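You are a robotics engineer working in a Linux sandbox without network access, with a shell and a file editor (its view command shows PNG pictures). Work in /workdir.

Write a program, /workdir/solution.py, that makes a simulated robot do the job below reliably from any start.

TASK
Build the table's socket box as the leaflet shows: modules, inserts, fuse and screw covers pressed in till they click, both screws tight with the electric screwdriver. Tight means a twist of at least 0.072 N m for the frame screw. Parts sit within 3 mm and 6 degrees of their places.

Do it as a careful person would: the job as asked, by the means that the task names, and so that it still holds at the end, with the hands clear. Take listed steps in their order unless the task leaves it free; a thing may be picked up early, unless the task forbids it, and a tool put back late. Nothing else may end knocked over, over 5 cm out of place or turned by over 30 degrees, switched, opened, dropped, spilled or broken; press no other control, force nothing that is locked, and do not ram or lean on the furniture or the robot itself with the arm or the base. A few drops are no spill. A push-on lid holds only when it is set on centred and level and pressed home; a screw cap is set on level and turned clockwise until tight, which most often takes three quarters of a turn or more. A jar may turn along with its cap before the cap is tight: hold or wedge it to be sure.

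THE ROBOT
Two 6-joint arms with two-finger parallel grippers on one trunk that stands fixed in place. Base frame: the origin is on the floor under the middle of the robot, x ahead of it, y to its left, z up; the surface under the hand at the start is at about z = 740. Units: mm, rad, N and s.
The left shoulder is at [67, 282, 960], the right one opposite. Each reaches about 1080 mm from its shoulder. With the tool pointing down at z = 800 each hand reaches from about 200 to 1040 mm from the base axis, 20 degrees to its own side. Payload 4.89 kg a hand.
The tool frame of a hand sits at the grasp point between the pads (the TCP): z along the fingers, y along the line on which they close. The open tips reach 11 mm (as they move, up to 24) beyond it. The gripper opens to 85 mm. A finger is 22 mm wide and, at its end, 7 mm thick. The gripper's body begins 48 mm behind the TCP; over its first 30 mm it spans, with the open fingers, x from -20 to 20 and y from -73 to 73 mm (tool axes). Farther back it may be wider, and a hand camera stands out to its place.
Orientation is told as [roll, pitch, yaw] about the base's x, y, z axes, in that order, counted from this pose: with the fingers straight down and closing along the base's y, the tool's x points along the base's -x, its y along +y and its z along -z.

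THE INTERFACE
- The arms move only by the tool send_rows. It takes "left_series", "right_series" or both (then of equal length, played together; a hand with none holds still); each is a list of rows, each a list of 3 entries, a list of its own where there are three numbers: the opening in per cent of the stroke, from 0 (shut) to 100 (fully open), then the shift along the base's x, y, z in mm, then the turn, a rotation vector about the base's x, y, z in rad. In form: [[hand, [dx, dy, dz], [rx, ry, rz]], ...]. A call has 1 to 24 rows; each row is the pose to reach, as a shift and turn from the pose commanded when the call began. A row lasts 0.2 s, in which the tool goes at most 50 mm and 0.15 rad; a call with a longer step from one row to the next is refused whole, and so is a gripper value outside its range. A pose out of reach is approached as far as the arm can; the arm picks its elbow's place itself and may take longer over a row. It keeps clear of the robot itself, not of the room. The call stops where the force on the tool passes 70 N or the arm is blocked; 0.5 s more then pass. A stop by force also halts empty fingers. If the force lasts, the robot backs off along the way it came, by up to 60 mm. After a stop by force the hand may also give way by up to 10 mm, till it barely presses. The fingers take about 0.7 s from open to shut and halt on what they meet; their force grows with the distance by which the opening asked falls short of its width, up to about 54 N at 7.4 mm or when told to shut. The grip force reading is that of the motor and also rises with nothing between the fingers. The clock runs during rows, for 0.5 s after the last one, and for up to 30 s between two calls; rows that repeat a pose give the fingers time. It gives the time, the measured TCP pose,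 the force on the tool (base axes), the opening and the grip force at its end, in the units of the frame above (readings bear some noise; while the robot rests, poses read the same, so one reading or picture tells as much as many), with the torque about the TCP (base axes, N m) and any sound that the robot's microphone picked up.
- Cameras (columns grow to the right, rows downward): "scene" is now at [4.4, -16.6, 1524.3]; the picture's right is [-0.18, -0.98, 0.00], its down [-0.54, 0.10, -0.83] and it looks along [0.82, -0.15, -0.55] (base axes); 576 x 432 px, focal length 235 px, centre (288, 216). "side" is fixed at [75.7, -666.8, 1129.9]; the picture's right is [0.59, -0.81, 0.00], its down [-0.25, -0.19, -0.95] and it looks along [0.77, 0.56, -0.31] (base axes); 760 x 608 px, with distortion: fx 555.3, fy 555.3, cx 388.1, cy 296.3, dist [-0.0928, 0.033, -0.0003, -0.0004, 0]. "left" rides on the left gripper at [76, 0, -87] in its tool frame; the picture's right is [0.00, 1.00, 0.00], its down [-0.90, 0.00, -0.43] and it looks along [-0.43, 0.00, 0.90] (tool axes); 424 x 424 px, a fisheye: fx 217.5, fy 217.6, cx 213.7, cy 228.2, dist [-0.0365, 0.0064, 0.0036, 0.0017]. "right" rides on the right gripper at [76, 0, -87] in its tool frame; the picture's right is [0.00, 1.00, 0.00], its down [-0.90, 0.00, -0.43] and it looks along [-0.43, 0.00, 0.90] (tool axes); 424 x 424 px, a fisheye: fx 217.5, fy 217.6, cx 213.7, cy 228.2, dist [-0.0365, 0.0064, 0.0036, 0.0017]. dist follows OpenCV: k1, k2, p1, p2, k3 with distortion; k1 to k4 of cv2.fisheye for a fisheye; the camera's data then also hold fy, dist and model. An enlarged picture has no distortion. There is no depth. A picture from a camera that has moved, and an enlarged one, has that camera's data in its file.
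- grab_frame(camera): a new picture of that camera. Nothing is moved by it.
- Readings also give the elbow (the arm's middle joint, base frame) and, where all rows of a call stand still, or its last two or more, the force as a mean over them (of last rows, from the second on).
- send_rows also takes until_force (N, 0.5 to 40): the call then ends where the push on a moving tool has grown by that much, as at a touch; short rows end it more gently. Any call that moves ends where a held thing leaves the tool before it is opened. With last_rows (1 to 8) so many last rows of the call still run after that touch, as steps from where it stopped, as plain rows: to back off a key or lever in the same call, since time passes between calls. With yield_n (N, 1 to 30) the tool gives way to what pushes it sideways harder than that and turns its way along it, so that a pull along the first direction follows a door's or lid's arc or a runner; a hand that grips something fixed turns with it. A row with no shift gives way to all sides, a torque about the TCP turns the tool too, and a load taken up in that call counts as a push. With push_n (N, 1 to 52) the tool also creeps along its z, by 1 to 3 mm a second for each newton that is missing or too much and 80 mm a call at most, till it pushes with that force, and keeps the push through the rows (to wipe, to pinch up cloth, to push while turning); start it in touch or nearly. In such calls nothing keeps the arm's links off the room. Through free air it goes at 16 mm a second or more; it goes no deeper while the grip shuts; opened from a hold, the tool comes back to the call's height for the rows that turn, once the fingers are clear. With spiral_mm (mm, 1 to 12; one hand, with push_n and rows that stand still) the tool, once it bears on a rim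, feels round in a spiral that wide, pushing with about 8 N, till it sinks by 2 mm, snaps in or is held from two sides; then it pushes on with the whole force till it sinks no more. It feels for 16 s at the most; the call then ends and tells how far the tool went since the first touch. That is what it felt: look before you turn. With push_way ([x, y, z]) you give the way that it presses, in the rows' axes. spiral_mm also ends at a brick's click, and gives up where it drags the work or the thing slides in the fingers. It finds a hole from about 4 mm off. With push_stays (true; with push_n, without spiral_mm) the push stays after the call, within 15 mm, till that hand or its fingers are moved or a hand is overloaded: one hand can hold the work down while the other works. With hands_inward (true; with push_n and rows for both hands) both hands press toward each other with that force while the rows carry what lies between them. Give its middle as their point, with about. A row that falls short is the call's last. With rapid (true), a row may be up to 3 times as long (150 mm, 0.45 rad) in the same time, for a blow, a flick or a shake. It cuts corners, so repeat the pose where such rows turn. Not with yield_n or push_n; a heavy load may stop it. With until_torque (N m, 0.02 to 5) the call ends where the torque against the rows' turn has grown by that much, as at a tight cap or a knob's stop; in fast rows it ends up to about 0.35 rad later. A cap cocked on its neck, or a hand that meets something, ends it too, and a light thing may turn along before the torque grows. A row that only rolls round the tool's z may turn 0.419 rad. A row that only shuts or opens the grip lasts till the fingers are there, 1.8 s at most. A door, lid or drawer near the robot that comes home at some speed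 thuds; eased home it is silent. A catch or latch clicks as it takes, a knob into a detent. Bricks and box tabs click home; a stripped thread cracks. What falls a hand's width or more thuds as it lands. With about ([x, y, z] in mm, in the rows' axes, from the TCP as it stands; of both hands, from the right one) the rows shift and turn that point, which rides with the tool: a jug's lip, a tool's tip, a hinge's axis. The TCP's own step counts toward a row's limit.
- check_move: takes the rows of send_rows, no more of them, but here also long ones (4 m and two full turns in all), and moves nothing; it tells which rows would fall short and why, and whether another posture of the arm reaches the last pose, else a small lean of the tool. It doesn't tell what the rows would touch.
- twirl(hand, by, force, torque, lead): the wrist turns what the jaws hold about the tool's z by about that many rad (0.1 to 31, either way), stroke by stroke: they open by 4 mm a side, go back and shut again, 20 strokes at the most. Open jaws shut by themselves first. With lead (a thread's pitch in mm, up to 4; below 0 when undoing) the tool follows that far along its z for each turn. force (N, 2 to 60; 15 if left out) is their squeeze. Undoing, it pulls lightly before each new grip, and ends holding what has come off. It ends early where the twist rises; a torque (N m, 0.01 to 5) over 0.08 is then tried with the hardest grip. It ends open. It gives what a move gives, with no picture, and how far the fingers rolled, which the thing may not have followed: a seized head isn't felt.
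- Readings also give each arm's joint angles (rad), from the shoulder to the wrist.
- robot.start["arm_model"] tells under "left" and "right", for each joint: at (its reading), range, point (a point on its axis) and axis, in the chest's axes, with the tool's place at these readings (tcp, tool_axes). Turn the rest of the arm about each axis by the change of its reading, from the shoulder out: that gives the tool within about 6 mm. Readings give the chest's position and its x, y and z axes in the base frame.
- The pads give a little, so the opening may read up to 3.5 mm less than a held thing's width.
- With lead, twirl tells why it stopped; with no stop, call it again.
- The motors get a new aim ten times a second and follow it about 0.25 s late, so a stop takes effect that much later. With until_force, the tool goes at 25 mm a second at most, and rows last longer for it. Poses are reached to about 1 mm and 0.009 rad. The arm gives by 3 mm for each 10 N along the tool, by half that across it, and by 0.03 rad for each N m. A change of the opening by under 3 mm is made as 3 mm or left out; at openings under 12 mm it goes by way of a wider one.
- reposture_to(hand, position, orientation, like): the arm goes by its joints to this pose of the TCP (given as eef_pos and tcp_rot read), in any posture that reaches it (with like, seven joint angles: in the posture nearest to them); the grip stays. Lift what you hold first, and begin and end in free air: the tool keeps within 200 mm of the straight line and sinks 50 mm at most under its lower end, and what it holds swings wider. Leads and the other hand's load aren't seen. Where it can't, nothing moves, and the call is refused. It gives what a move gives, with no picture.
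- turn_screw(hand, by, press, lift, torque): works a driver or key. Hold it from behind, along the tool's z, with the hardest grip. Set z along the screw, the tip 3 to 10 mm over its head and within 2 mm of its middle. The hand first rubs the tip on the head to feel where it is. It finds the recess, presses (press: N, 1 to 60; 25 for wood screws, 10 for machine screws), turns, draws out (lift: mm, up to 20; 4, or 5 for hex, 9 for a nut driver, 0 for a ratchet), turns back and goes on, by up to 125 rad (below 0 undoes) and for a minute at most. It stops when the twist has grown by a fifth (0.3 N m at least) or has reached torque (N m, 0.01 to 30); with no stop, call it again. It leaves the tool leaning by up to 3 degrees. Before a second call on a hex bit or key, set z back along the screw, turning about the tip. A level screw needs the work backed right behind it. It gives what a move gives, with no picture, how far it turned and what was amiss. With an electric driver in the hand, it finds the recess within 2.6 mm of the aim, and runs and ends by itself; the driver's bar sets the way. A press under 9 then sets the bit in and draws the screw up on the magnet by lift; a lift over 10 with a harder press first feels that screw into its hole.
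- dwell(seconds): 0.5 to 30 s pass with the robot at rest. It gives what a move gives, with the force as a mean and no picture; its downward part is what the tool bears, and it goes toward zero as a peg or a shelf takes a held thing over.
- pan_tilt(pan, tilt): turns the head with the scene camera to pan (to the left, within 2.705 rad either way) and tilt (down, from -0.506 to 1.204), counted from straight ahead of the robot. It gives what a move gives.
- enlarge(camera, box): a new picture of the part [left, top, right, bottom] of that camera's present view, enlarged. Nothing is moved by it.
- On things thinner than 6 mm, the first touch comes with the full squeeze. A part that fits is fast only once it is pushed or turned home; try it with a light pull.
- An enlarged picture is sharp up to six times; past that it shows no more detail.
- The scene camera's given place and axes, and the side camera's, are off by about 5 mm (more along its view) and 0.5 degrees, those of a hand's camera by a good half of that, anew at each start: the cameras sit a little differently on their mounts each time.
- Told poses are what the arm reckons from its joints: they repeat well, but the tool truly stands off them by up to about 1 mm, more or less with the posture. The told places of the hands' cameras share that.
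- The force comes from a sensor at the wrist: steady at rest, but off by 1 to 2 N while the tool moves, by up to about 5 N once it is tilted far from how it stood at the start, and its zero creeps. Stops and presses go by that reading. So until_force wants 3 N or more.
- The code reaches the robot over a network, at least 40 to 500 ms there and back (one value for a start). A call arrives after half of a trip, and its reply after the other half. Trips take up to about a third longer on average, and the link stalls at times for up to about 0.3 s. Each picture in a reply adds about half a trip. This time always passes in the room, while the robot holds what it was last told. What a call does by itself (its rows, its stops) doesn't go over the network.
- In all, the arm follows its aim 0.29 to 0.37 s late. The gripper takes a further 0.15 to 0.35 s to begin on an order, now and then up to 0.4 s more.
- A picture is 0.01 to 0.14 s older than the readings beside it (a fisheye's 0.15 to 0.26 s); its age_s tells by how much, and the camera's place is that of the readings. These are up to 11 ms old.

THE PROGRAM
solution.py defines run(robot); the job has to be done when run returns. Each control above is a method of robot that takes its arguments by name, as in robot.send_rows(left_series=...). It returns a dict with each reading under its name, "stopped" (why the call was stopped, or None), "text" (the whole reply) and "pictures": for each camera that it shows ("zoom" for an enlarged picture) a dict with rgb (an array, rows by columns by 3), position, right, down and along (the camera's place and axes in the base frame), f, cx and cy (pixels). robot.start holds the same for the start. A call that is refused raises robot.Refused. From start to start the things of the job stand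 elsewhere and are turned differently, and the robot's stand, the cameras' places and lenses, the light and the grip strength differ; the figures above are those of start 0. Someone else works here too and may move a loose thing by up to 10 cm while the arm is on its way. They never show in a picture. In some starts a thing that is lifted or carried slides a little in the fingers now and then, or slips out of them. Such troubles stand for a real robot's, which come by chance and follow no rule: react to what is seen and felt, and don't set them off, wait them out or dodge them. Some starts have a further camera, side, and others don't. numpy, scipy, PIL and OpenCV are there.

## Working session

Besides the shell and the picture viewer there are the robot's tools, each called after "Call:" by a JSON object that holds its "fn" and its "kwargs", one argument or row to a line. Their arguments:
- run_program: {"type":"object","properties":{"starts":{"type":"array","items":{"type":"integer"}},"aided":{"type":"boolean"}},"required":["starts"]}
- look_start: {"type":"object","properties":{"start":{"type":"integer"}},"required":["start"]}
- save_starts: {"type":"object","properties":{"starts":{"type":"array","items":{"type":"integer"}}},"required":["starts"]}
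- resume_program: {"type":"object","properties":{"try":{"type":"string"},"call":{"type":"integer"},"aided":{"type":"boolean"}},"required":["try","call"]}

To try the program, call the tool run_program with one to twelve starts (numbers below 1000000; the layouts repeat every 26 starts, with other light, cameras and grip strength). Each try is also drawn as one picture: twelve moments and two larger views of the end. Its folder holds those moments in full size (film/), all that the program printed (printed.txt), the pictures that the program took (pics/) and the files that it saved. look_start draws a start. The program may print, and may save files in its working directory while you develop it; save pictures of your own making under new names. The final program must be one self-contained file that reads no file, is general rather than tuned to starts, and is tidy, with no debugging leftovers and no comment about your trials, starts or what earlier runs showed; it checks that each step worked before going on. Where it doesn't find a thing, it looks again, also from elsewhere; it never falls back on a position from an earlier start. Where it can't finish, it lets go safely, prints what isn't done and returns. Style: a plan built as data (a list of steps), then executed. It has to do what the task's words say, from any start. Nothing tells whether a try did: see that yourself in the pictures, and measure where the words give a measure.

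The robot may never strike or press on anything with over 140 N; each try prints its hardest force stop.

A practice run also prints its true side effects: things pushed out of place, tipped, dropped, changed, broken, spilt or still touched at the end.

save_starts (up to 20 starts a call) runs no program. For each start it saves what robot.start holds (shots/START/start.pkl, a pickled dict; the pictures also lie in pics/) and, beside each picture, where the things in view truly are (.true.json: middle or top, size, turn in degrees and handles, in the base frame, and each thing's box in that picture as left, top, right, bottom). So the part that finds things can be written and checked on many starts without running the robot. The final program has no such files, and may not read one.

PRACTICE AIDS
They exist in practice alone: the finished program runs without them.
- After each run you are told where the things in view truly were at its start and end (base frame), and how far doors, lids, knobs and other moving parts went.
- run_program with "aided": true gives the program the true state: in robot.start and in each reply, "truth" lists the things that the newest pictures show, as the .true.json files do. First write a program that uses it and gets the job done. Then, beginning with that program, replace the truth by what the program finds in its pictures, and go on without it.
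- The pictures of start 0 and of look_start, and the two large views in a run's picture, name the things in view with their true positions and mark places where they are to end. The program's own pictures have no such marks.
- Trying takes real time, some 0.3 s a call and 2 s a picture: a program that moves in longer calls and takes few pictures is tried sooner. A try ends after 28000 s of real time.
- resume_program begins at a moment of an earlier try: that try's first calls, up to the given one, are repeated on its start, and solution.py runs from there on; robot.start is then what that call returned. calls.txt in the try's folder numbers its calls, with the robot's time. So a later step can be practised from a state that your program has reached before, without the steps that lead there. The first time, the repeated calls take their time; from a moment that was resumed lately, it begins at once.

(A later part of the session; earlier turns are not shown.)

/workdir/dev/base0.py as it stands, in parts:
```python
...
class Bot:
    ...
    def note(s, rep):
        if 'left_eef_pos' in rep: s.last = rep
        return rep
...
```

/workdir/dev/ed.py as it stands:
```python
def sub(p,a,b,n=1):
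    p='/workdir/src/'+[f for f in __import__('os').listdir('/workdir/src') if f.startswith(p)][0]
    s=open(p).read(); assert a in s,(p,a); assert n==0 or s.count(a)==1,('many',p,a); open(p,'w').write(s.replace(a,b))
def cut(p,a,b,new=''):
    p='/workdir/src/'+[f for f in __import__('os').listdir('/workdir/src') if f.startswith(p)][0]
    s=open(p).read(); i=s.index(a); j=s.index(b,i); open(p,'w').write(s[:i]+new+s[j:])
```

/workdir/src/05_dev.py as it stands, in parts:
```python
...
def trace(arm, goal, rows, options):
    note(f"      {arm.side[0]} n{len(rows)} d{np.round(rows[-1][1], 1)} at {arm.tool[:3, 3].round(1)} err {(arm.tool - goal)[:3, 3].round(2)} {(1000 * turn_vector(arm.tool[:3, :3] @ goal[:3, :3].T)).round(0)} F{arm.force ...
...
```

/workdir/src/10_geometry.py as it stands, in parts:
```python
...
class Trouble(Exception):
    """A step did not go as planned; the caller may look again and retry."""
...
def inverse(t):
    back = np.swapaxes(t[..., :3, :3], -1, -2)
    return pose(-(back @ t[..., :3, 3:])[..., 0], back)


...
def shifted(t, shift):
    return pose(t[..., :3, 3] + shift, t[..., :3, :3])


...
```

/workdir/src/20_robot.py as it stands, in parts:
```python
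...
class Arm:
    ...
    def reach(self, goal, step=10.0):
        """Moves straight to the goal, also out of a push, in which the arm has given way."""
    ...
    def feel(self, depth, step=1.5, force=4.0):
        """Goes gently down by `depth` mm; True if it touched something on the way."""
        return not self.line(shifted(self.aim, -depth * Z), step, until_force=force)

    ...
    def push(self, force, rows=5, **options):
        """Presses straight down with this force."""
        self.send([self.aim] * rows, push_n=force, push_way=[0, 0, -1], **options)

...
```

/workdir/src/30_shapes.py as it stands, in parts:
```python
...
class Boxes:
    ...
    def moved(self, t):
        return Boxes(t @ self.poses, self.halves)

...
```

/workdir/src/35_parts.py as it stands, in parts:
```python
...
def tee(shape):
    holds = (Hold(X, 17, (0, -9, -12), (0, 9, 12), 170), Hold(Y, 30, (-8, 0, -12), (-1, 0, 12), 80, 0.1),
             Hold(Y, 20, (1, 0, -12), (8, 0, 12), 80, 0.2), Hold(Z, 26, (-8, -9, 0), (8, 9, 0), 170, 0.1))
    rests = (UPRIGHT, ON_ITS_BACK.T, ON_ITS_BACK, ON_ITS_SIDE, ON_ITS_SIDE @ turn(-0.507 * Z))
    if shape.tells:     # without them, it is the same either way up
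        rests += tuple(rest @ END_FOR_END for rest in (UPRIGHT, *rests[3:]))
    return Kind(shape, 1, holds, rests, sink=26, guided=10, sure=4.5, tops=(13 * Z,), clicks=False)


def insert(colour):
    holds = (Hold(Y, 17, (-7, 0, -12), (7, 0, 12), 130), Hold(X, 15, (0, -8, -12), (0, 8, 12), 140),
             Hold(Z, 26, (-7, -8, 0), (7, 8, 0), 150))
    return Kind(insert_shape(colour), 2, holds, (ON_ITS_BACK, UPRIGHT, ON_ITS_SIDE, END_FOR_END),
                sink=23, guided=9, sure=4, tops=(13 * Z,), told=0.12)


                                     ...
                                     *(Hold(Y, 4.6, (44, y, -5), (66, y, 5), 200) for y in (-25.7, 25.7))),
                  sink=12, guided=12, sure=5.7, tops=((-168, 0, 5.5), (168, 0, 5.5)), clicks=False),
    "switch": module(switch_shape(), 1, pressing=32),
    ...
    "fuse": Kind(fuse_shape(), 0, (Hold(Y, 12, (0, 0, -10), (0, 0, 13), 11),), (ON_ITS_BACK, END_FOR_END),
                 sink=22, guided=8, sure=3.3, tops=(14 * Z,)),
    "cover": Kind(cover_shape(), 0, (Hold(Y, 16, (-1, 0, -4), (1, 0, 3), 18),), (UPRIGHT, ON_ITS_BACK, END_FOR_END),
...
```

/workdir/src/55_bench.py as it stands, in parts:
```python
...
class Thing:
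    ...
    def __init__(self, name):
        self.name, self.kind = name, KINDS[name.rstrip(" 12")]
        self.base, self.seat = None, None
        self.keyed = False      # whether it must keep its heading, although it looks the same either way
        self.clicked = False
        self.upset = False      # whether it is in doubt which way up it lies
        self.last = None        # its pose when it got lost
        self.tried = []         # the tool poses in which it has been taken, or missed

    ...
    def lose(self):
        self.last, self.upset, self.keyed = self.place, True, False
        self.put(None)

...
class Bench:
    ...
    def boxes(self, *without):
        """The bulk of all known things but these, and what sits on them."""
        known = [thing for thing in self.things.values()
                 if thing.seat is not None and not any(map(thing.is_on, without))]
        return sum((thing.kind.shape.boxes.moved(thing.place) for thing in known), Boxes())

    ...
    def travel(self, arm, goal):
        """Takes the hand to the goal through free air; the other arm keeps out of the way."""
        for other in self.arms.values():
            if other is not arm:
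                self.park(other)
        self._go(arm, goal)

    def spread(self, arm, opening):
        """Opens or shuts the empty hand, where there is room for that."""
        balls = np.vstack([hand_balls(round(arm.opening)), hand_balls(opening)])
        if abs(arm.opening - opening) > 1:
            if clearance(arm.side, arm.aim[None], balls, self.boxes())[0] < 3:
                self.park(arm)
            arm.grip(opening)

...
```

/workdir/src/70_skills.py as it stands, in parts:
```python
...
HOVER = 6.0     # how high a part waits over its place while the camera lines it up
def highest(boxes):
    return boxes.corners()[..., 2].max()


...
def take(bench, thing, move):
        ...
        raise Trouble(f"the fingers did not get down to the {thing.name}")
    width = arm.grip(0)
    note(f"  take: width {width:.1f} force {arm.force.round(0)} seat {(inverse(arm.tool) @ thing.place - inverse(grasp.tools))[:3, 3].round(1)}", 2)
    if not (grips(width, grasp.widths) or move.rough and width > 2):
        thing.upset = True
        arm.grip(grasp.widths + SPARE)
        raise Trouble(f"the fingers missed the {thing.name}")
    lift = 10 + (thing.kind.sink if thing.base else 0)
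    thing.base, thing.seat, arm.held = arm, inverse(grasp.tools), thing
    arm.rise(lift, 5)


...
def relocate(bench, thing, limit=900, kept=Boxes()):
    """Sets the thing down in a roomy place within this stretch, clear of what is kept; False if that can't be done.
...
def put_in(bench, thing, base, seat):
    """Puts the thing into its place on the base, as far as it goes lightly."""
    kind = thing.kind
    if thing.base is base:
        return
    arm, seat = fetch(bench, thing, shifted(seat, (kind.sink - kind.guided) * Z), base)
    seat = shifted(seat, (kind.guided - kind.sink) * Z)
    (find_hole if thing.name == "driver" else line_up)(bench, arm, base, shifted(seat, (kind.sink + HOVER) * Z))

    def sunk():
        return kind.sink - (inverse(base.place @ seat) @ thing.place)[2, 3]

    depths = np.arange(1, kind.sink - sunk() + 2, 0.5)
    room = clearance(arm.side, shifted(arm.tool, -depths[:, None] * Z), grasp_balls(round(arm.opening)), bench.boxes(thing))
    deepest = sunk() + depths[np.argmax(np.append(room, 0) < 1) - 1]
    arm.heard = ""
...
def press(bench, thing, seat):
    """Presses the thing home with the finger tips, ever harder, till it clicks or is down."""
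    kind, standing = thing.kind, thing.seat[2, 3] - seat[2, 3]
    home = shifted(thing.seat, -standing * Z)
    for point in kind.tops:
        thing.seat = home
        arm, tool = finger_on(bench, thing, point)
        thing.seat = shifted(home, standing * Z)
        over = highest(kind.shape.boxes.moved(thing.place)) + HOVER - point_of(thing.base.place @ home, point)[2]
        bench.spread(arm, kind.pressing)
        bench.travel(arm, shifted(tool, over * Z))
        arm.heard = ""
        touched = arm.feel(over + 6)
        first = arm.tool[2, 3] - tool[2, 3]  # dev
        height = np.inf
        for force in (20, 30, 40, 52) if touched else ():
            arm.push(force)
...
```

View /workdir/pics/m.png

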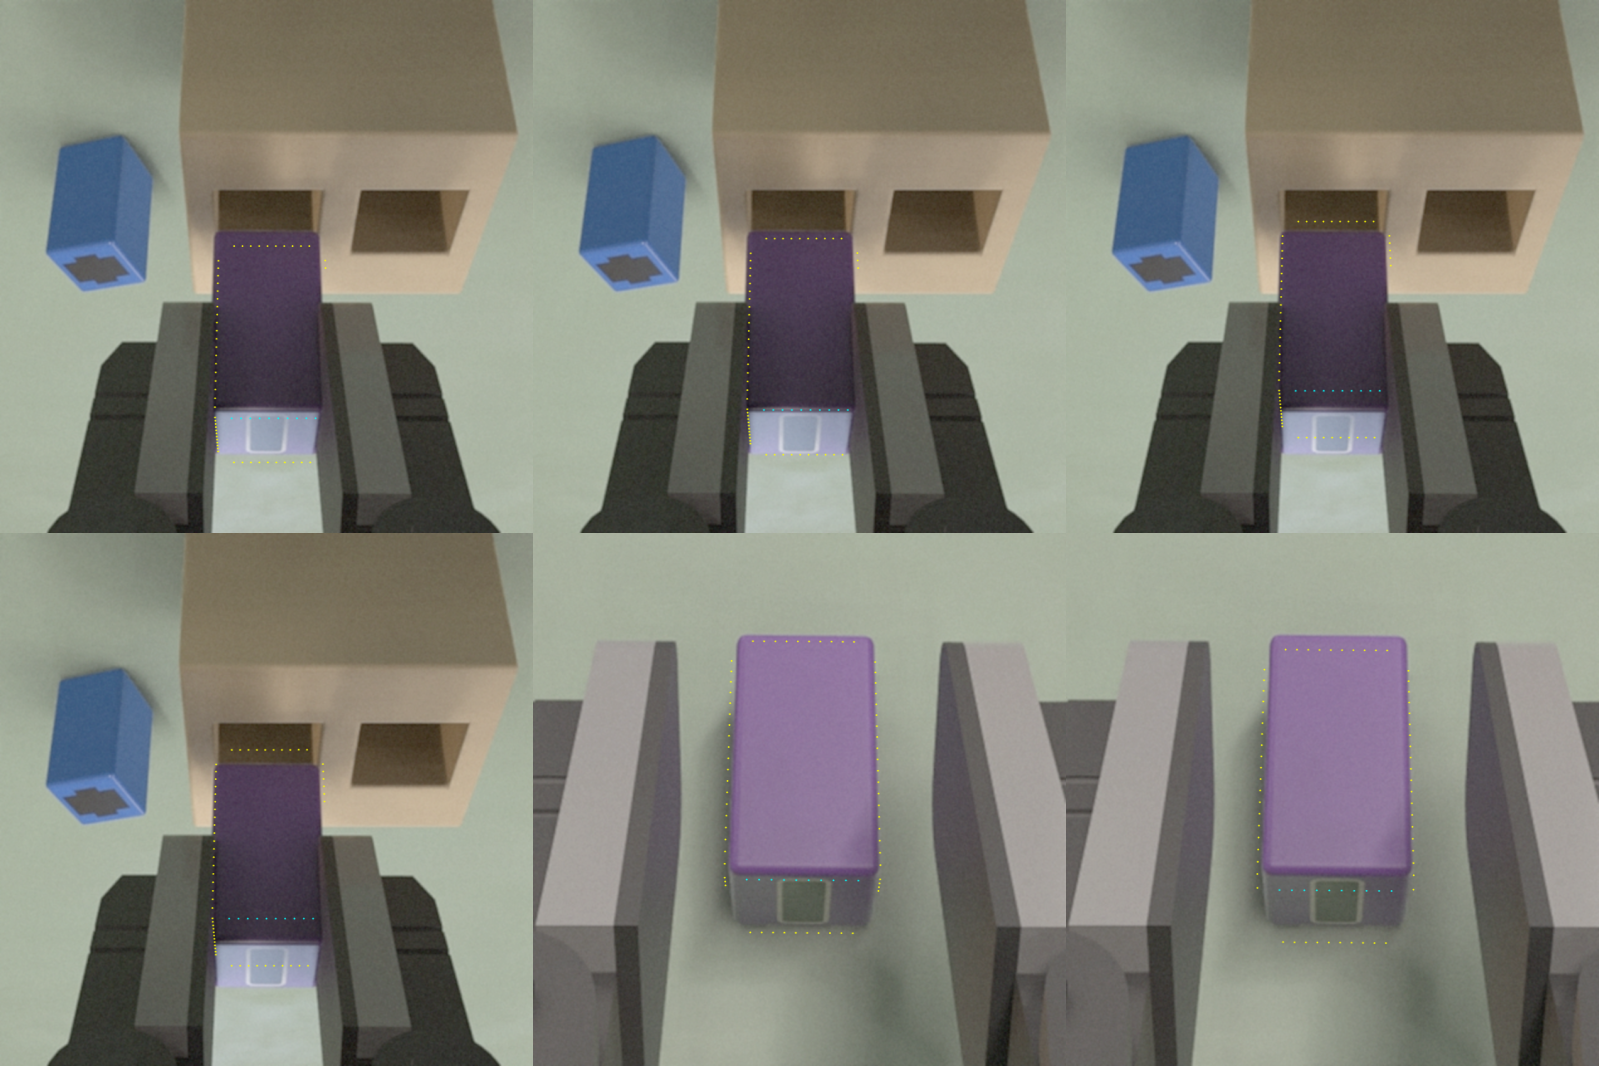

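```bash
cd /workdir && cat > dev/t72.py <<'E'
import re,glob,collections,numpy as np
rows=collections.defaultdict(list)
for f in sorted(glob.glob('/workdir/runs/0[56]*_start*/trace.txt')):
    run=f.split('/')[3]
    if run[:3] not in ('058','059','065','069','052','051'): continue
    cur=None; last=None; L=[l for l in open(f) if not l.startswith('      ')]
    for i,l in enumerate(L):
        m=re.match(r'(\S.*?): ([lr]) w(\d+) (-?\d+)>(-?\d+)',l)
        if m: cur=m.group(1); lean=m.group(5); helds=[]
        m=re.match(r'  #(\d+) held (\S+) \[(.*?)\] (\S+) (?:true-est \[(.*?)\])?',l)
        if m: helds.append((int(m.group(1)),float(m.group(2)),np.array(m.group(3).split(),float),m.group(4),m.group(5)))
        m=re.match(r'  in: touched (\w+) sunk (\S+) of (\S+)',l)
        if m and cur!='driver' and helds:
            nxt=[]
            for k in L[i+1:]:
                q=re.match(r'  push (\d): sunk (\S+)',k)
                if not q: break
                nxt.append(q.group(1)+':'+q.group(2))
            kind=cur.split()[-1] if 'insert' in cur or 'carrier' in cur else cur.split()[0]
            rows[kind].append((helds[-1][1],run,cur,lean,helds,m.group(2),nxt))
for k,v in rows.items():
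    s=np.array([r[0] for r in v]); print(k,len(v),np.percentile(s,(0,2,5,10,25,50,90)).round(2))
for k in ('insert','fuse','frame'):
    for r in sorted(rows[k],key=lambda r:r[0])[:9]: print(r[0],r[1],r[2],r[3],[(h[0],h[1],h[2].tolist()) for h in r[4]][:2],r[4][-1][4],r[5],r[6])
E
python3 dev/t72.py
```

```text
inlet 60 [0.65 0.7  0.74 0.76 0.84 0.88 0.93]
grommet 59 [0.74 0.79 0.81 0.84 0.87 0.89 0.94]
switch 59 [0.48 0.71 0.77 0.78 0.81 0.83 0.87]
mains 118 [0.52 0.66 0.68 0.71 0.74 0.77 0.83]
charger 59 [0.73 0.73 0.77 0.77 0.8  0.82 0.87]
insert 335 [0.51 0.63 0.68 0.73 0.8  0.87 0.93]
carrier 115 [0.57 0.6  0.63 0.67 0.72 0.78 0.86]
fuse 59 [0.46 0.54 0.58 0.62 0.67 0.7  0.78]
frame 54 [0.7  0.7  0.71 0.72 0.74 0.78 0.82]
screw 102 [0.43 0.5  0.54 0.6  0.63 0.68 0.75]
cover 118 [0.53 0.62 0.64 0.67 0.7  0.76 0.91]
0.51 058_start33 blue insert -30 [(33, 0.51, [-0.1, -0.0, -0.0]), (36, 0.85, [0.1, -0.1, 0.3])]  1.1 -0.1  1.  9.8 []
0.53 051_start12 purple insert -30 [(68, 0.53, [0.2, 0.0, 0.2]), (71, 0.71, [-0.2, 0.0, -0.2])]  0.1 -1.4  0.3 10.6 []
0.53 052_start25 green insert 0 [(113, 0.76, [-0.1, -0.1, 1.0]), (115, 0.68, [-0.1, -0.1, 6.1])] -0.3  0.4  6.7 22.1 []
0.57 065_start51 green insert -30 [(101, 0.4, [-0.1, -0.1, -0.0]), (103, 0.57, [-0.6, 0.0, -0.3])] -0.6  0.7 -0.4 10.7 []
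0.58 058_start28 green insert -30 [(95, 0.79, [3.2, -0.3, 5.5]), (97, 0.58, [-0.0, -0.0, 0.0])] -0.6  0.3  5.9 7.0 []
0.58 059_start34 blue insert -30 [(47, 0.6, [-4.3, 0.0, -2.1]), (49, 0.58, [-0.1, -0.0, -0.1])] 0.3 0.4 0.9 0.8 ['1:0.9', '1:7.9']
0.63 058_start30 purple insert -30 [(62, 0.55, [-5.0, -0.0, -2.4]), (64, 0.68, [-0.0, -0.1, 1.7])] -0.6 -0.4  0.3 2.1 ['1:2.1', '1:9.7']
0.63 059_start32 blue insert -30 [(32, 0.65, [-3.8, -0.3, -1.7]), (34, 0.63, [0.1, -0.0, 0.1])] -0.1  0.5  0.1 1.3 ['1:1.3', '1:8.3']
0.64 059_start43 purple insert -30 [(55, 0.64, [-0.2, -0.1, -0.1]), (58, 0.84, [0.0, -0.0, 0.2])] -0.2 -0.1  0.2 10.3 []
0.46 059_start29 fuse -30 [(77, 0.46, [-0.1, -0.4, 4.0]), (79, 0.46, [0.6, -0.1, 1.1])] -1.3  1.8  4.6 8.2 []
0.53 059_start47 fuse -30 [(70, 0.58, [-0.1, 0.2, -0.1]), (72, 0.53, [0.0, 0.1, -0.0])] -0.8 -0.1  1.2 7.1 []
0.58 058_start44 fuse -30 [(58, 0.62, [0.4, -0.1, 0.1]), (60, 0.58, [0.1, -0.2, -0.0])] -0.4  0.6  1.2 7.6 []
0.58 059_start34 fuse -30 [(76, 0.58, [-0.1, -0.2, -0.1])] -1.2 -0.3 -0.3 7.7 []
0.59 051_start4 fuse -30 [(86, 0.64, [-0.0, 0.2, -0.0]), (88, 0.59, [0.0, -0.0, 0.1])] 1.  0.6 1.  6.2 []
0.6 058_start26 fuse -30 [(85, 0.7, [0.5, -0.2, 0.2]), (87, 0.6, [0.1, -0.0, -0.0])] 0.6 0.6 0.2 3.3 []
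0.62 069_start61 fuse 60 [(66, 0.6, [-0.5, -0.0, -0.3]), (68, 0.62, [0.0, 0.0, -0.0])] -0.   0.1 -0.9 7.4 []
0.63 052_start17 fuse -30 [(73, 0.63, [0.2, -0.2, 0.0])] -0.3 -0.7  0.6 7.3 []
0.63 065_start51 fuse -30 [(71, 0.63, [0.1, -0.1, 0.1])] -0.3  1.2 -0.1 6.7 []
0.7 065_start51 frame 0 [(107, 0.7, [-0.9, -0.0, -0.1])] -0.6  1.3  0.7 11.7 []
0.7 065_start55 frame 0 [(109, 0.7, [-0.2, 0.0, -0.3])] -0.8 -0.3  0.4 11.9 []
0.71 052_start20 frame 0 [(93, 0.71, [-0.6, 0.1, -0.4])]  0.1 -1.1  0.8 0.7 ['0:2.2', '0:3.6', '0:4.7', '1:4.7', '1:16.3']
0.71 058_start38 frame 0 [(90, 0.71, [-0.2, -0.0, -0.4])]  0.2 -1.   1.  12.1 []
0.71 065_start66 frame 0 [(108, 0.71, [-0.7, -0.1, -0.2])] -0.5 -0.4  0.3 11.9 []
0.72 059_start31 frame 0 [(101, 0.72, [0.7, 0.1, -0.3])] -0.1  0.8  1.6 12.1 []
0.73 058_start37 frame 0 [(99, 0.7, [-0.7, 0.1, -0.7]), (101, 0.73, [0.0, 0.0, 0.0])] 0.7 0.8 0.5 11.5 []
0.73 058_start44 frame 0 [(83, 0.73, [-0.1, -0.0, -0.4])] -0.7  1.6  1.3 12.0 []
0.73 059_start34 frame 0 [(106, 0.73, [-0.3, -0.3, -0.1])] -1.5 -0.4 -1.  3.6 ['0:4.7', '1:4.7', '1:10.4']
```

```bash
cd /workdir && cat > dev/t73.py <<'E'
import re,glob,collections,numpy as np
rows=collections.defaultdict(list)
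for f in sorted(glob.glob('/workdir/runs/0[5-9]*_start*/trace.txt')):
    run=f.split('/')[3]
    if run[:3] not in ('058','059','065','052','051') and int(run[:3])<69: continue
    cur=None; L=[l for l in open(f) if not l.startswith('      ')]
    for i,l in enumerate(L):
        m=re.match(r'(\S.*?): ([lr]) w(\d+) (-?\d+)>(-?\d+)',l)
        if m: cur=m.group(1); lean=m.group(5)
        m=re.match(r'  in: touched (\w+) sunk (\S+) of (\S+)',l)
        if m and cur!='driver':
            nxt=[]; after=''
            for k in L[i+1:]:
                q=re.match(r'  push (\d): sunk (\S+)',k)
                if not q:
                    q=re.match(r'  press .*first (\S+),',k); after=q.group(1) if q else ''; break
                nxt.append(float(q.group(2)))
            kind='insert' if 'insert' in cur else 'tee' if cur in('inlet','grommet') else cur.split()[0] if cur.split()[0] in ('fuse','frame','screw','cover') else 'module'
            rows[kind].append((m.group(1)[0],float(m.group(2)),float(m.group(3)),nxt,after))
for k in ('insert','tee','fuse','module','screw'):
    v=rows[k]; print(k,len(v))
    F=np.array([r[1] for r in v if r[0]=='F']); T=np.array([r[1] for r in v if r[0]=='T'])
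    if len(F): print('  F',len(F),np.percentile(F,(0,2,10,50,90,100)).round(1))
    print('  T',len(T),np.histogram(T,np.arange(-4,26,1))[0])
    print('  pushed',sorted(r[3][-1] for r in v if r[3]))
print([(r[0],r[1],r[3],r[4]) for r in rows['fuse']])
E
python3 dev/t73.py
```

```text
insert 335
  F 240 [ 7.5  9.8 10.4 12.2 15.6 22.1]
  T 95 [ 0  0  4 14 38 23  7  5  1  0  0  1  1  0  0  0  0  0  1  0  0  0  0  0
  0  0  0  0  0]
  pushed [4.3, 4.6, 4.9, 5.2, 5.2, 5.4, 5.4, 5.4, 5.6, 5.7, 5.8, 6.1, 6.2, 6.6, 6.6, 6.7, 6.8, 6.9, 7.0, 7.1, 7.2, 7.4, 7.6, 7.7, 7.9, 8.2, 8.3, 8.3, 8.6, 8.7, 9.2, 9.3, 9.7, 9.8, 10.0, 10.3, 10.3, 10.6, 11.0, 11.2, 11.2, 11.4, 11.6, 11.6, 11.6, 11.6, 11.8, 11.8, 11.9, 12.0, 12.0, 12.0, 12.1, 12.2, 12.3, 12.3, 12.3, 12.3, 12.4, 12.5, 12.5, 12.7, 13.1, 13.1, 13.2, 13.2, 13.5, 13.6, 14.0, 14.0, 14.3, 14.4, 14.5, 14.8, 14.8, 15.1, 15.3, 15.5, 15.6, 15.9, 16.3, 16.7, 16.7, 16.8, 17.1, 17.2, 17.3, 17.7, 17.8, 18.7, 18.8, 45.5]
tee 119
  F 95 [10.2 10.7 11.3 13.9 14.8 15.3]
  T 24 [ 0  0  1  5  5 11  1  0  0  0  0  0  0  0  1  0  0  0  0  0  0  0  0  0
  0  0  0  0  0]
  pushed [4.9, 5.5, 10.3, 11.2, 11.8, 12.0, 12.1, 12.2, 12.2, 12.2, 12.3, 12.4, 12.4, 12.5, 12.9, 13.0, 13.2, 15.5, 15.5, 15.8, 15.8, 16.0, 16.0]
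fuse 59
  F 22 [6.7 6.8 6.9 7.3 7.7 7.8]
  T 37 [ 0  0  3  0  0  1  1  3  1  3 18  5  2  0  0  0  0  0  0  0  0  0  0  0
  0  0  0  0  0]
  pushed [0.6, 1.1, 2.9, 7.6, 7.8, 8.5, 9.8]
module 351
  T 351 [  0   0   1   0   1   0   8  39   6   3   0   0   0   0   2  25 164  89
  12   0   0   0   0   0   0   0   0   0   0]
  pushed [9.0, 9.9, 11.2, 11.4, 11.6, 11.7, 11.7, 11.8, 11.9, 12.0, 12.2, 12.2, 12.4, 12.4, 12.6, 12.6, 12.6, 12.6, 12.7, 12.7, 12.7, 12.7, 12.7, 12.8, 12.9, 12.9, 12.9, 13.0, 13.0, 13.1, 13.1, 13.2, 13.2, 13.3, 13.3, 13.3, 13.4, 13.4, 13.4, 13.4, 13.5, 13.5, 13.6, 13.6, 13.6, 13.7, 13.7, 13.8, 13.9, 14.2, 14.3, 14.4, 14.6, 15.6, 15.7, 15.9, 18.3, 18.7, 19.1]
screw 102
  F 101 [4.  4.3 4.9 5.7 6.5 7.5]
  T 1 [0 0 0 0 0 0 1 0 0 0 0 0 0 0 0 0 0 0 0 0 0 0 0 0 0 0 0 0 0]
  pushed []
[('T', 6.6, [], '13.5'), ('F', 7.8, [], '13.7'), ('T', -1.9, [-1.0, -1.0, 0.6, 0.6], ''), ('T', -1.4, [-1.3, 1.6, 3.0, 2.9], ''), ('T', -1.5, [-1.4, 0.2, 1.1], ''), ('T', 6.3, [], '14.0'), ('T', 6.2, [], '14.0'), ('T', 6.2, [], '14.2'), ('T', 1.0, [1.0, 9.8], '8.7'), ('F', 7.1, [], '12.9'), ('T', 7.0, [], '13.5'), ('F', 7.3, [], '14.1'), ('T', 6.2, [], '13.6'), ('T', 6.8, [], '12.9'), ('F', 7.3, [], '13.6'), ('F', 7.3, [], '13.4'), ('T', 3.1, [7.8], '14.4'), ('F', 7.3, [], '14.3'), ('F', 7.2, [], '12.9'), ('T', 6.7, [], '13.5'), ('F', 7.0, [], '14.2'), ('T', 2.7, [7.6], '14.2'), ('T', 3.3, [], '14.1'), ('T', 7.5, [], '13.9'), ('T', 6.4, [], '13.7'), ('F', 7.2, [], '12.4'), ('T', 5.4, [], '13.8'), ('T', 6.2, [], '12.0'), ('T', 5.8, [], '13.5'), ('T', 3.2, [8.5], '13.4'), ('F', 7.6, [], '13.0'), ('T', 8.8, [], '14.1'), ('T', 6.2, [], '15.0'), ('T', 5.5, [], '13.9'), ('F', 7.5, [], '13.0'), ('T', 8.2, [], '14.3'), ('T', 6.2, [], '13.7'), ('T', 6.9, [], '14.1'), ('F', 7.7, [], '13.4'),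 ('T', 6.6, [], '13.8'), ('T', 7.8, [], '13.5'), ('T', 4.3, [], '13.3'), ('T', 6.2, [], '15.1'), ('T', 6.6, [], '14.1'), ('F', 7.1, [], '14.4'), ('F', 7.3, [], '13.7'), ('F', 6.7, [], '14.4'), ('F', 7.5, [], '14.3'), ('T', 6.3, [], '14.8'), ('F', 7.1, [], '13.9'), ('F', 6.9, [], '14.4'), ('F', 6.9, [], '14.2'), ('T', 6.5, [], '13.9'), ('F', 7.4, [], '14.0'), ('F', 7.7, [], '12.1'), ('T', 7.5, [], '13.2'), ('T', 6.6, [], '14.8'), ('T', 7.4, [], '12.9'), ('F', 7.2, [], '15.5')]
```

```bash
cd /workdir && cat src/60_grasp.py
```

```text
# ----------------------------------------------------------------------------
# Choosing grasps. A part that can't be taken straight to its place is set down
# on the way, turned over or within the other arm's reach, and is taken anew
# ----------------------------------------------------------------------------

SPARE = 8.0         # how much wider than a part the fingers open to take it or to let it go
FALL = 6.0          # how high over the table a part may be let go, where the fingers can't bring it lower
REGRASP_COST, FITTING_CARE = 1.2, 2.0


@dataclass
class Grasps:
    """Many grasps of one part: the tool's poses in the part's frame, the widths, and how poor each is."""
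    tools: np.ndarray
    widths: np.ndarray
    costs: np.ndarray

    def __getitem__(self, which):
        return Grasps(self.tools[which], self.widths[which], self.costs[which])


@lru_cache(None)
def grasp_balls(width):
    return np.vstack([hand_balls(width + SPARE), hand_balls(width)[:28]])


def clear_of(shape, rows):
    """Those grasps, each a row of tool pose, width and cost, in which the open hand stays clear of the shape."""
    grasps = Grasps(*map(np.array, zip(*rows)))
    room = [(shape.boxes.distance(apply(tool, balls[:, :3])) - balls[:, 3]).min()
            for tool, balls in zip(grasps.tools, (hand_balls(width + SPARE) for width in grasps.widths))]
    return grasps[np.array(room) > 1.5]


@lru_cache(None)
def grasps_of(kind):
    """All grasps of a part. A long one that is held near an end is best held with the camera over that end."""
    rows = []
    for hold in kind.holds:
        face = np.array(list(itertools.product(*(np.arange(a, b + 0.5) for a, b in zip(hold.low, hold.high)))))
        middle, square = face.mean(0), np.cross(hold.closing, X if hold.closing[1] else Y)
        for sign, angle in itertools.product((1, -1), np.radians(np.arange(0, 360, 15))):
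            axes = tool_axes(sign * hold.closing, turn(angle * hold.closing) @ square)
            across, _, along = ((face - middle) @ axes).T
            tips = along.min() + np.arange(3, 36, 0.5)
            for aside in (0, -3.5, 3.5, -7, 7):
                beyond = np.hypot(np.maximum(np.abs(across - aside) - 7, 0), np.maximum(along - tips[:, None] + 4, 0))
                shares = (beyond < 3.6).sum(1) / hold.area
                for share in (share for share in (0.65, 0.82, 1.0) if share <= shares.max()):
                    reach = tips[np.argmax(shares >= share)] - tip_length(hold.width)
                    rows.append((pose(middle + axes @ (aside, 0, reach), axes), hold.width,
                                 hold.cost + 2 * (1 - share) ** 2 + 0.01 * abs(aside) + (axes[0, 0] * middle[0] < -20)))
    return clear_of(kind.shape, rows)


def pinches_of(thing):
    """Rough grasps of a part as it lies: from any side, the fingers shut on whatever sticks out at its middle."""
    shape, rows = thing.kind.shape, []
    for axes in thing.place[:3, :3].T @ leanings():
        across = (shape.boxes.corners() - shape.middle) @ axes[:, 1]
        width, middle = min(2 * math.ceil(np.ptp(across) / 2), STROKE - SPARE), (across.min() + across.max()) / 2
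        rows += [(pose(shape.middle + axes @ (aside, middle, depth - tip_length(width)), axes), width,
                  0.02 * width + 0.05 * abs(aside) + 1.5 / depth) for aside in (0, -4, 4, -8, 8) for depth in (2, 5, 9)]
    return clear_of(shape, rows)


def pose_costs(side, tools, balls, boxes, care=1.0):
    """How awkward each tool pose is: leaning, far off, near other things; infinite if it won't do."""
    costs, lean = np.full(tools.shape[:-2], np.inf), np.arccos(-tools[..., 2, 2].clip(-1, 1))
    fair = (lean < 1.1) & (np.abs(tools[..., 2, 1]) < 0.2)
    fair[fair] = Posture(side, shifted(tools[fair], 35 * Z)).ok
    room = clearance(side, tools[fair], balls, boxes.grown(1.0))
    posture = Posture(side, shifted(tools[fair], 35 * Z))
    limits = np.maximum(posture.stretch - MAX_STRETCH + 10, 0) / 5 + np.maximum(np.abs(posture.roll) - MAX_ROLL + 0.15, 0) * 12
    glance = np.maximum(0.75 - tools[fair][:, 2, :3] @ (0.6, 0, -0.8), 0)
    costs[fair] = np.where(room > 0.4, care * (0.5 * lean[fair] ** 2 + 2 * glance ** 2) + 0.6 / (room.clip(0, 15) + 1)
                           + 0.3 * (np.maximum(posture.stretch - 770, 0) / 38) ** 2 + limits
                           + 0.02 * np.abs(posture.roll) + 2 * np.abs(tools[fair][:, 2, 1]), np.inf)
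    return costs


def grasp_costs(side, places, grasps, boxes, care=1.0):
    """The cost of each grasp (last index) on a part at each of the places."""
    costs = np.empty(places.shape[:-2] + grasps.widths.shape)
    for width in np.unique(grasps.widths):
        which = grasps.widths == width
        tools = places[..., None, :, :] @ grasps.tools[which]
        costs[..., which] = pose_costs(side, tools, grasp_balls(width), boxes, care)
    return costs


@dataclass
class Move:
    """One arm takes a part from the source to the target, which is its goal or a stop on the way."""
    side: str
    grasp: Grasps
    source: np.ndarray
    target: np.ndarray
    arrives: bool
    cost: float
    rough: bool = False     # whether the part may turn in the fingers as they shut


def laid_along(thing, rests, yaws):
    """The axes of the thing in these ways of lying, turned by these angles from its heading."""
    way = thing.place[:3, int(abs(thing.place[2, 0]) > 0.7)]
    return [turn((math.atan2(way[1], way[0]) + yaw) * Z) @ rest for rest in rests for yaw in yaws]


def free_places(top, kind, ways, boxes):
    """Where a thing can lie on the table with these axes, and how much room it has there."""
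    cells = np.stack(np.meshgrid(*map(np.arange, top.CELLS), indexing="ij"), -1)
    ground = np.dstack([top.ORIGIN + top.CELL * cells, np.full(top.CELLS, TABLE + 5)])
    room = np.minimum(boxes.distance(ground), top.inland(ground))
    spots = ground[55:240:8, 160:600:8].reshape(-1, 3)
    places = np.array([pose(spots + (kind.height(axes) - 5) * Z, axes) for axes in ways])
    corners = kind.shape.boxes.corners().reshape(-1, 3)
    bulk = Boxes.between(corners.min(0), corners.max(0)).points(24)
    under = (apply(places, bulk)[..., :2] - top.ORIGIN) / top.CELL
    return places, look_up(room[None], 0, under[..., ::-1]).min(-1)


def better_rests(thing):
    """The ways in which the thing may be set down, so that it is no farther from upright than now."""
    rests = thing.kind.rests[:3]
    return [rest for rest in rests if rest is rests[0] or rest[2, 2] > max(thing.place[2, 2] - 0.8, -0.5)]


def stretch_for(thing, places):
    """How far an arm has to stretch for the farthest part of the thing, at each of these places."""
    points = np.abs(apply(places, thing.kind.shape.boxes.points(40))[..., :2])
    return np.linalg.norm(points - np.abs(ARM_BASE[:2]), axis=-1).max(-1, initial=0)


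def remoteness(thing, places):
    """The cost of leaving the thing at each of these places: the farther out, the fewer grasps get at it."""
    return np.maximum(stretch_for(thing, places) - 850, 0) / 60


def stops_on_the_way(bench, thing, *other_rests):
    """Poses in which the part may be set down: the roomiest in each square of the table."""
    ways = laid_along(thing, [*better_rests(thing), *other_rests], np.arange(12) * math.tau / 12)
    places, room = free_places(bench.top, thing.kind, ways, bench.boxes(thing))
    squares = (places[0, :, :2, 3] // (90, 110)) @ (100, 1)
    stops = []
    for square, (turned, free) in itertools.product(set(squares), zip(places, room)):
        free = np.where(squares == square, free, 0)
        stops += [turned[free.argmax()]] if free.max() > 12 else []
    return np.reshape(stops, (-1, 4, 4))


def nearest_stop(bench, arm, rank=0):
    """Where the arm can set down what it holds with the least effort; with a rank, the place that comes after so many."""
    thing = arm.held
    stops = (stops_on_the_way(bench, thing)[:, None] @ thing.kind.alike()).reshape(-1, 4, 4)
    tools = stops @ inverse(thing.seat)
    costs = (pose_costs(arm.side, shifted(tools, 3 * Z), grasp_balls(round(arm.opening)), bench.boxes(thing))
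             + np.linalg.norm(tools[:, :3, 3] - arm.tool[:3, 3], axis=1) / 1000 + remoteness(thing, stops))
    for _ in range(rank if costs.size else 0):
        costs += 2 * (np.linalg.norm((stops - stops[costs.argmin()])[:, :2, 3], axis=1) < 90)
    if not np.isfinite(costs.min(initial=np.inf)):
        raise Trouble(f"there is no place to set the {thing.name} down")
    return stops[costs.argmin()]


def best_of_each(costs, grasps):
    """The best grasp from each of the best directions."""
    order = [k for k in np.argsort(costs) if np.isfinite(costs[k])]
    _, first = np.unique(grasps.tools[order, :3, :3].round(2).reshape(-1, 9) + 0.0, axis=0, return_index=True)
    return np.array(order, int)[np.sort(first)[:14]]


def repeats(thing, tools):
    """The cost of going for the thing once more in a way that has been tried."""
    return sum(0.6 * (np.abs(tools - tool)[..., :3, :].max(-2) < (0.2, 0.2, 0.2, 40)).all(-1) for tool in thing.tried)


def plan_move(bench, thing, goal, fall=0.0, halt=False):
    """The first of the moves that bring the thing to its goal, or None.

    At a stop on the way, the thing may be let go `fall` mm over the table. With `halt`, it must make a stop.
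    """
    kind, boxes, grasps = thing.kind, bench.boxes(thing), grasps_of(thing.kind)
    sources, goals = thing.place @ thing.alike(), goal @ thing.alike()
    taking = np.array([grasp_costs(side, sources, grasps, boxes) + grasps.costs for side in SIDES])
    taking += repeats(thing, sources[:, None] @ grasps.tools)
    giving = np.array([grasp_costs(side, goals, grasps, boxes, FITTING_CARE) + grasps.costs for side in SIDES])
    direct = giving.min(1)
    onward = direct.copy()      # for each arm and grasp, the cost from having the part in hand to the end
    if halt or (taking.min(1) + direct).min() > REGRASP_COST + 0.5:
        stops, lifts = stops_on_the_way(bench, thing), sorted({0, fall})
        bare = np.array([[pose([700, -400, TABLE + kind.height(rest) + lift], turn(yaw * Z) @ rest) for yaw in (0, 1.6, 3.1, 4.7)]
                         for rest in better_rests(thing) for lift in lifts])
        stages = [taking.min((0, 1)), *(grasp_costs("right", bare, grasps, Boxes()).min(1) + grasps.costs), direct.min(0)]
        few = np.unique(np.concatenate([best_of_each(a + b, grasps) for a, b in itertools.combinations(stages, 2)]))
        costs = np.array([[grasp_costs(side, shifted(stops, lift * Z), grasps[few], boxes.grown(2)) + grasps.costs[few]
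                           for side in SIDES] for lift in lifts])
        stops, resuming, halting = shifted(stops, fall * Z), costs[0], costs[-1]
        detour = sum(np.linalg.norm(stops[:, :3, 3] - end[:3, 3], axis=1) for end in (thing.place, goal)) / 3000
        for _ in range(3 if halting.size else 0):
            from_stop = (resuming + onward[:, None, few]).min((0, 2)) + detour + REGRASP_COST
            by_stop = halting + from_stop[:, None]
            onward[:, few] = np.minimum(direct[:, few], by_stop.min(1))
        if halt and halting.size:
            onward[:], onward[:, few] = np.inf, by_stop.min(1)
    total = taking.min(1) + onward
    if not np.isfinite(total.min()):
        return None
    arm, k = np.unravel_index(total.argmin(), total.shape)
    arrives = onward[arm, k] == direct[arm, k]
    target = goals[giving[arm, :, k].argmin()] if arrives else stops[by_stop[arm, :, few.searchsorted(k)].argmin()]
    return Move(list(SIDES)[arm], grasps[k], sources[taking[arm, :, k].argmin()], target, arrives, total.min())


def plan_tow(bench, thing):
    """A move that takes a small thing out into the open in a rough pinch, or None."""
    if thing.kind.shape.size > 100 or thing.base:
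        return None
    pinches, boxes, moves = pinches_of(thing), bench.boxes(thing), []
    stops = shifted(stops_on_the_way(bench, thing, thing.place[:3, :3]), FALL * Z)
    leaving = (remoteness(thing, stops) + 2 - boxes.distance(stops[:, :3, 3]) / 35 - 0.4 * stops[:, 2, :3] @ thing.kind.rests[0][2]
               + np.linalg.norm(stops[:, :3, 3] - thing.place[:3, 3], axis=1) / 1000)
    for side in SIDES:
        taking = grasp_costs(side, thing.place, pinches, boxes) + pinches.costs + repeats(thing, thing.place @ pinches.tools)
        few = best_of_each(taking, pinches)
        costs = taking[few] + grasp_costs(side, stops, pinches[few], boxes.grown(5)) + leaving[:, None]
        if np.isfinite(costs.min(initial=np.inf)):
            stop, k = np.unravel_index(costs.argmin(), costs.shape)
            moves.append(Move(side, pinches[few[k]], thing.place, stops[stop], False, costs.min(), rough=True))
    return min(moves, key=lambda move: move.cost, default=None)
```

```bash
cd /workdir && cat > /tmp/e.py <<'E'
exec(open('/workdir/dev/ed.py').read())
sub('35','sink=26, guided=10, sure=4.5,','sink=26, guided=10, sure=8,')
sub('35','sink=23, guided=9, sure=4,','sink=23, guided=9, sure=7.5,')
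sub('35','sink=12, guided=12, sure=5.7,','sink=12, guided=12, sure=9,')
sub('35','sink=22, guided=8, sure=3.3,','sink=22, guided=8, sure=4.8,')
sub('55','''        self.clicked = False
''','''        self.clicked = False
        self.lodged = False     # whether it is caught on the rim of its place
''')
sub('55','self.last, self.upset, self.keyed = self.place, True, False','self.last, self.upset, self.keyed, self.lodged = self.place, True, False, False')
sub('70','''    kind = thing.kind
    if thing.base is base:
        return
''','''    kind = thing.kind
    if thing.lodged:
        relocate(bench, thing)
    if thing.base is base:
        return
''')
sub('70','thing.base, thing.seat, arm.held = arm, inverse(grasp.tools), thing\n','thing.base, thing.seat, thing.lodged, arm.held = arm, inverse(grasp.tools), False, thing\n')
cut('70','''        over = highest(kind.shape.boxes.moved(thing.place)) + HOVER''','''    thing.seat = home


def fit_in''','''        over = highest(kind.shape.boxes) - point[2] + kind.sink + HOVER
        bench.spread(arm, kind.pressing)
        bench.travel(arm, shifted(tool, over * Z))
        arm.heard = ""
        touched = arm.feel(over + 6)
        height, force = arm.tool[2, 3] - tool[2, 3], 0  # dev
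        first = height  # dev
        height = arm.tool[2, 3] - tool[2, 3]
        for force in (20, 30, 40, 52) if touched and height < standing + 4 else ():
            arm.push(force)
            height = arm.tool[2, 3] - tool[2, 3]
            thing.clicked |= "snap" in arm.heard
            if height < 1.5 and (thing.clicked or not kind.clicks):
                break
        note(f"  press {arm.side} lean {np.degrees(np.arccos(min(1, -tool[2, 2]))):.0f}: first {first:.1f}, at {touched and force} N {height:.1f} {arm.force.round(0)} {arm.heard}")
        arm.reach(shifted(tool, over * Z))
        if not touched:
            thing.lose()
            raise Trouble(f"the {thing.name} is not in its place")
        if height > 2.2 or kind.clicks and not thing.clicked:
            thing.seat, thing.lodged = shifted(home, height / len(kind.tops) * Z), height > kind.sink / 2
            raise Trouble(f"the {thing.name} does not go home")
''')
E
python3 /tmp/e.py; cat dev/ed.py; grep -n "def press" -A42 src/70_skills.py | tail -32
python3 - <<'E'
import re,glob,numpy as np,collections
D=collections.defaultdict(list)
for f in glob.glob('/workdir/runs/0[56]*_start*/trace.txt'):
    if f.split('/')[3][:3] not in ('058','059','065','069'): continue
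    for l in open(f):
        m=re.match(r'(\S.*?): ([lr]) w(\d+)',l)
        if m: cur=m.group(1)
        m=re.match(r'  (?:in: touched \w+|push \d:|push hard \d+:) sunk (\S+)',l)
        if m: s=float(m.group(1))
        m=re.match(r'  press .*first (\S+),',l)
        if m:
            k,sink=('insert',23) if 'insert' in cur else ('tee',26) if cur in('inlet','grommet') else ('fuse',22) if cur=='fuse' else ('frame',12) if cur=='frame' else ('cover',3.7) if 'cover' in cur else ('module',32)
            D[k].append(float(m.group(1))-(sink-s))
for k,v in D.items(): print(k,len(v),np.sort(v)[[0,len(v)//2,-6,-5,-4,-3,-2,-1]].round(1))
E
```

```text
def sub(p,a,b,n=1):
    p='/workdir/src/'+[f for f in __import__('os').listdir('/workdir/src') if f.startswith(p)][0]
    s=open(p).read(); assert a in s,(p,a); assert n==0 or s.count(a)==1,('many',p,a); open(p,'w').write(s.replace(a,b))
def cut(p,a,b,new=''):
    p='/workdir/src/'+[f for f in __import__('os').listdir('/workdir/src') if f.startswith(p)][0]
    s=open(p).read(); i=s.index(a); j=s.index(b,i); open(p,'w').write(s[:i]+new+s[j:])
337-        arm.heard = ""
338-        touched = arm.feel(over + 6)
339-        height, force = arm.tool[2, 3] - tool[2, 3], 0  # dev
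340-        first = height  # dev
341-        height = arm.tool[2, 3] - tool[2, 3]
342-        for force in (20, 30, 40, 52) if touched and height < standing + 4 else ():
343-            arm.push(force)
344-            height = arm.tool[2, 3] - tool[2, 3]
345-            thing.clicked |= "snap" in arm.heard
346-            if height < 1.5 and (thing.clicked or not kind.clicks):
347-                break
348-        note(f"  press {arm.side} lean {np.degrees(np.arccos(min(1, -tool[2, 2]))):.0f}: first {first:.1f}, at {touched and force} N {height:.1f} {arm.force.round(0)} {arm.heard}")
349-        arm.reach(shifted(tool, over * Z))
350-        if not touched:
351-            thing.lose()
352-            raise Trouble(f"the {thing.name} is not in its place")
353-        if height > 2.2 or kind.clicks and not thing.clicked:
354-            thing.seat, thing.lodged = shifted(home, height / len(kind.tops) * Z), height > kind.sink / 2
355-            raise Trouble(f"the {thing.name} does not go home")
356-    thing.seat = home
357-
358-
359-def fit_in(bench, thing, base, seat):
360-    put_in(bench, thing, base, seat)
361-    press(bench, thing, seat)
362-
363-
364-def nip(bench, insert):
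365-    """Takes an insert that lies loose in a pocket by its top edge, with the finger tips on the carrier's face.
366-
367-    Gives the arm, and how far the insert stood out of the pocket.
368-    """
tee 76 [-21.3 -12.6 -11.2 -10.9 -10.6 -10.5 -10.3 -10.2]
module 227 [-3.4 -0.3  1.1  1.4  1.5  1.5  1.7  1.8]
fuse 37 [-4.6 -1.  -0.5 -0.2 -0.1  0.5  0.7  0.9]
insert 145 [-16.6 -10.   -5.8  -5.6  -5.4  -5.4  -4.3  -3.3]
frame 72 [-4.5 -0.3  0.8  1.1  1.2  1.2  3.1  3.2]
cover 55 [-9.  -0.1  0.3  0.4  0.5  0.6  0.9  1.5]
```

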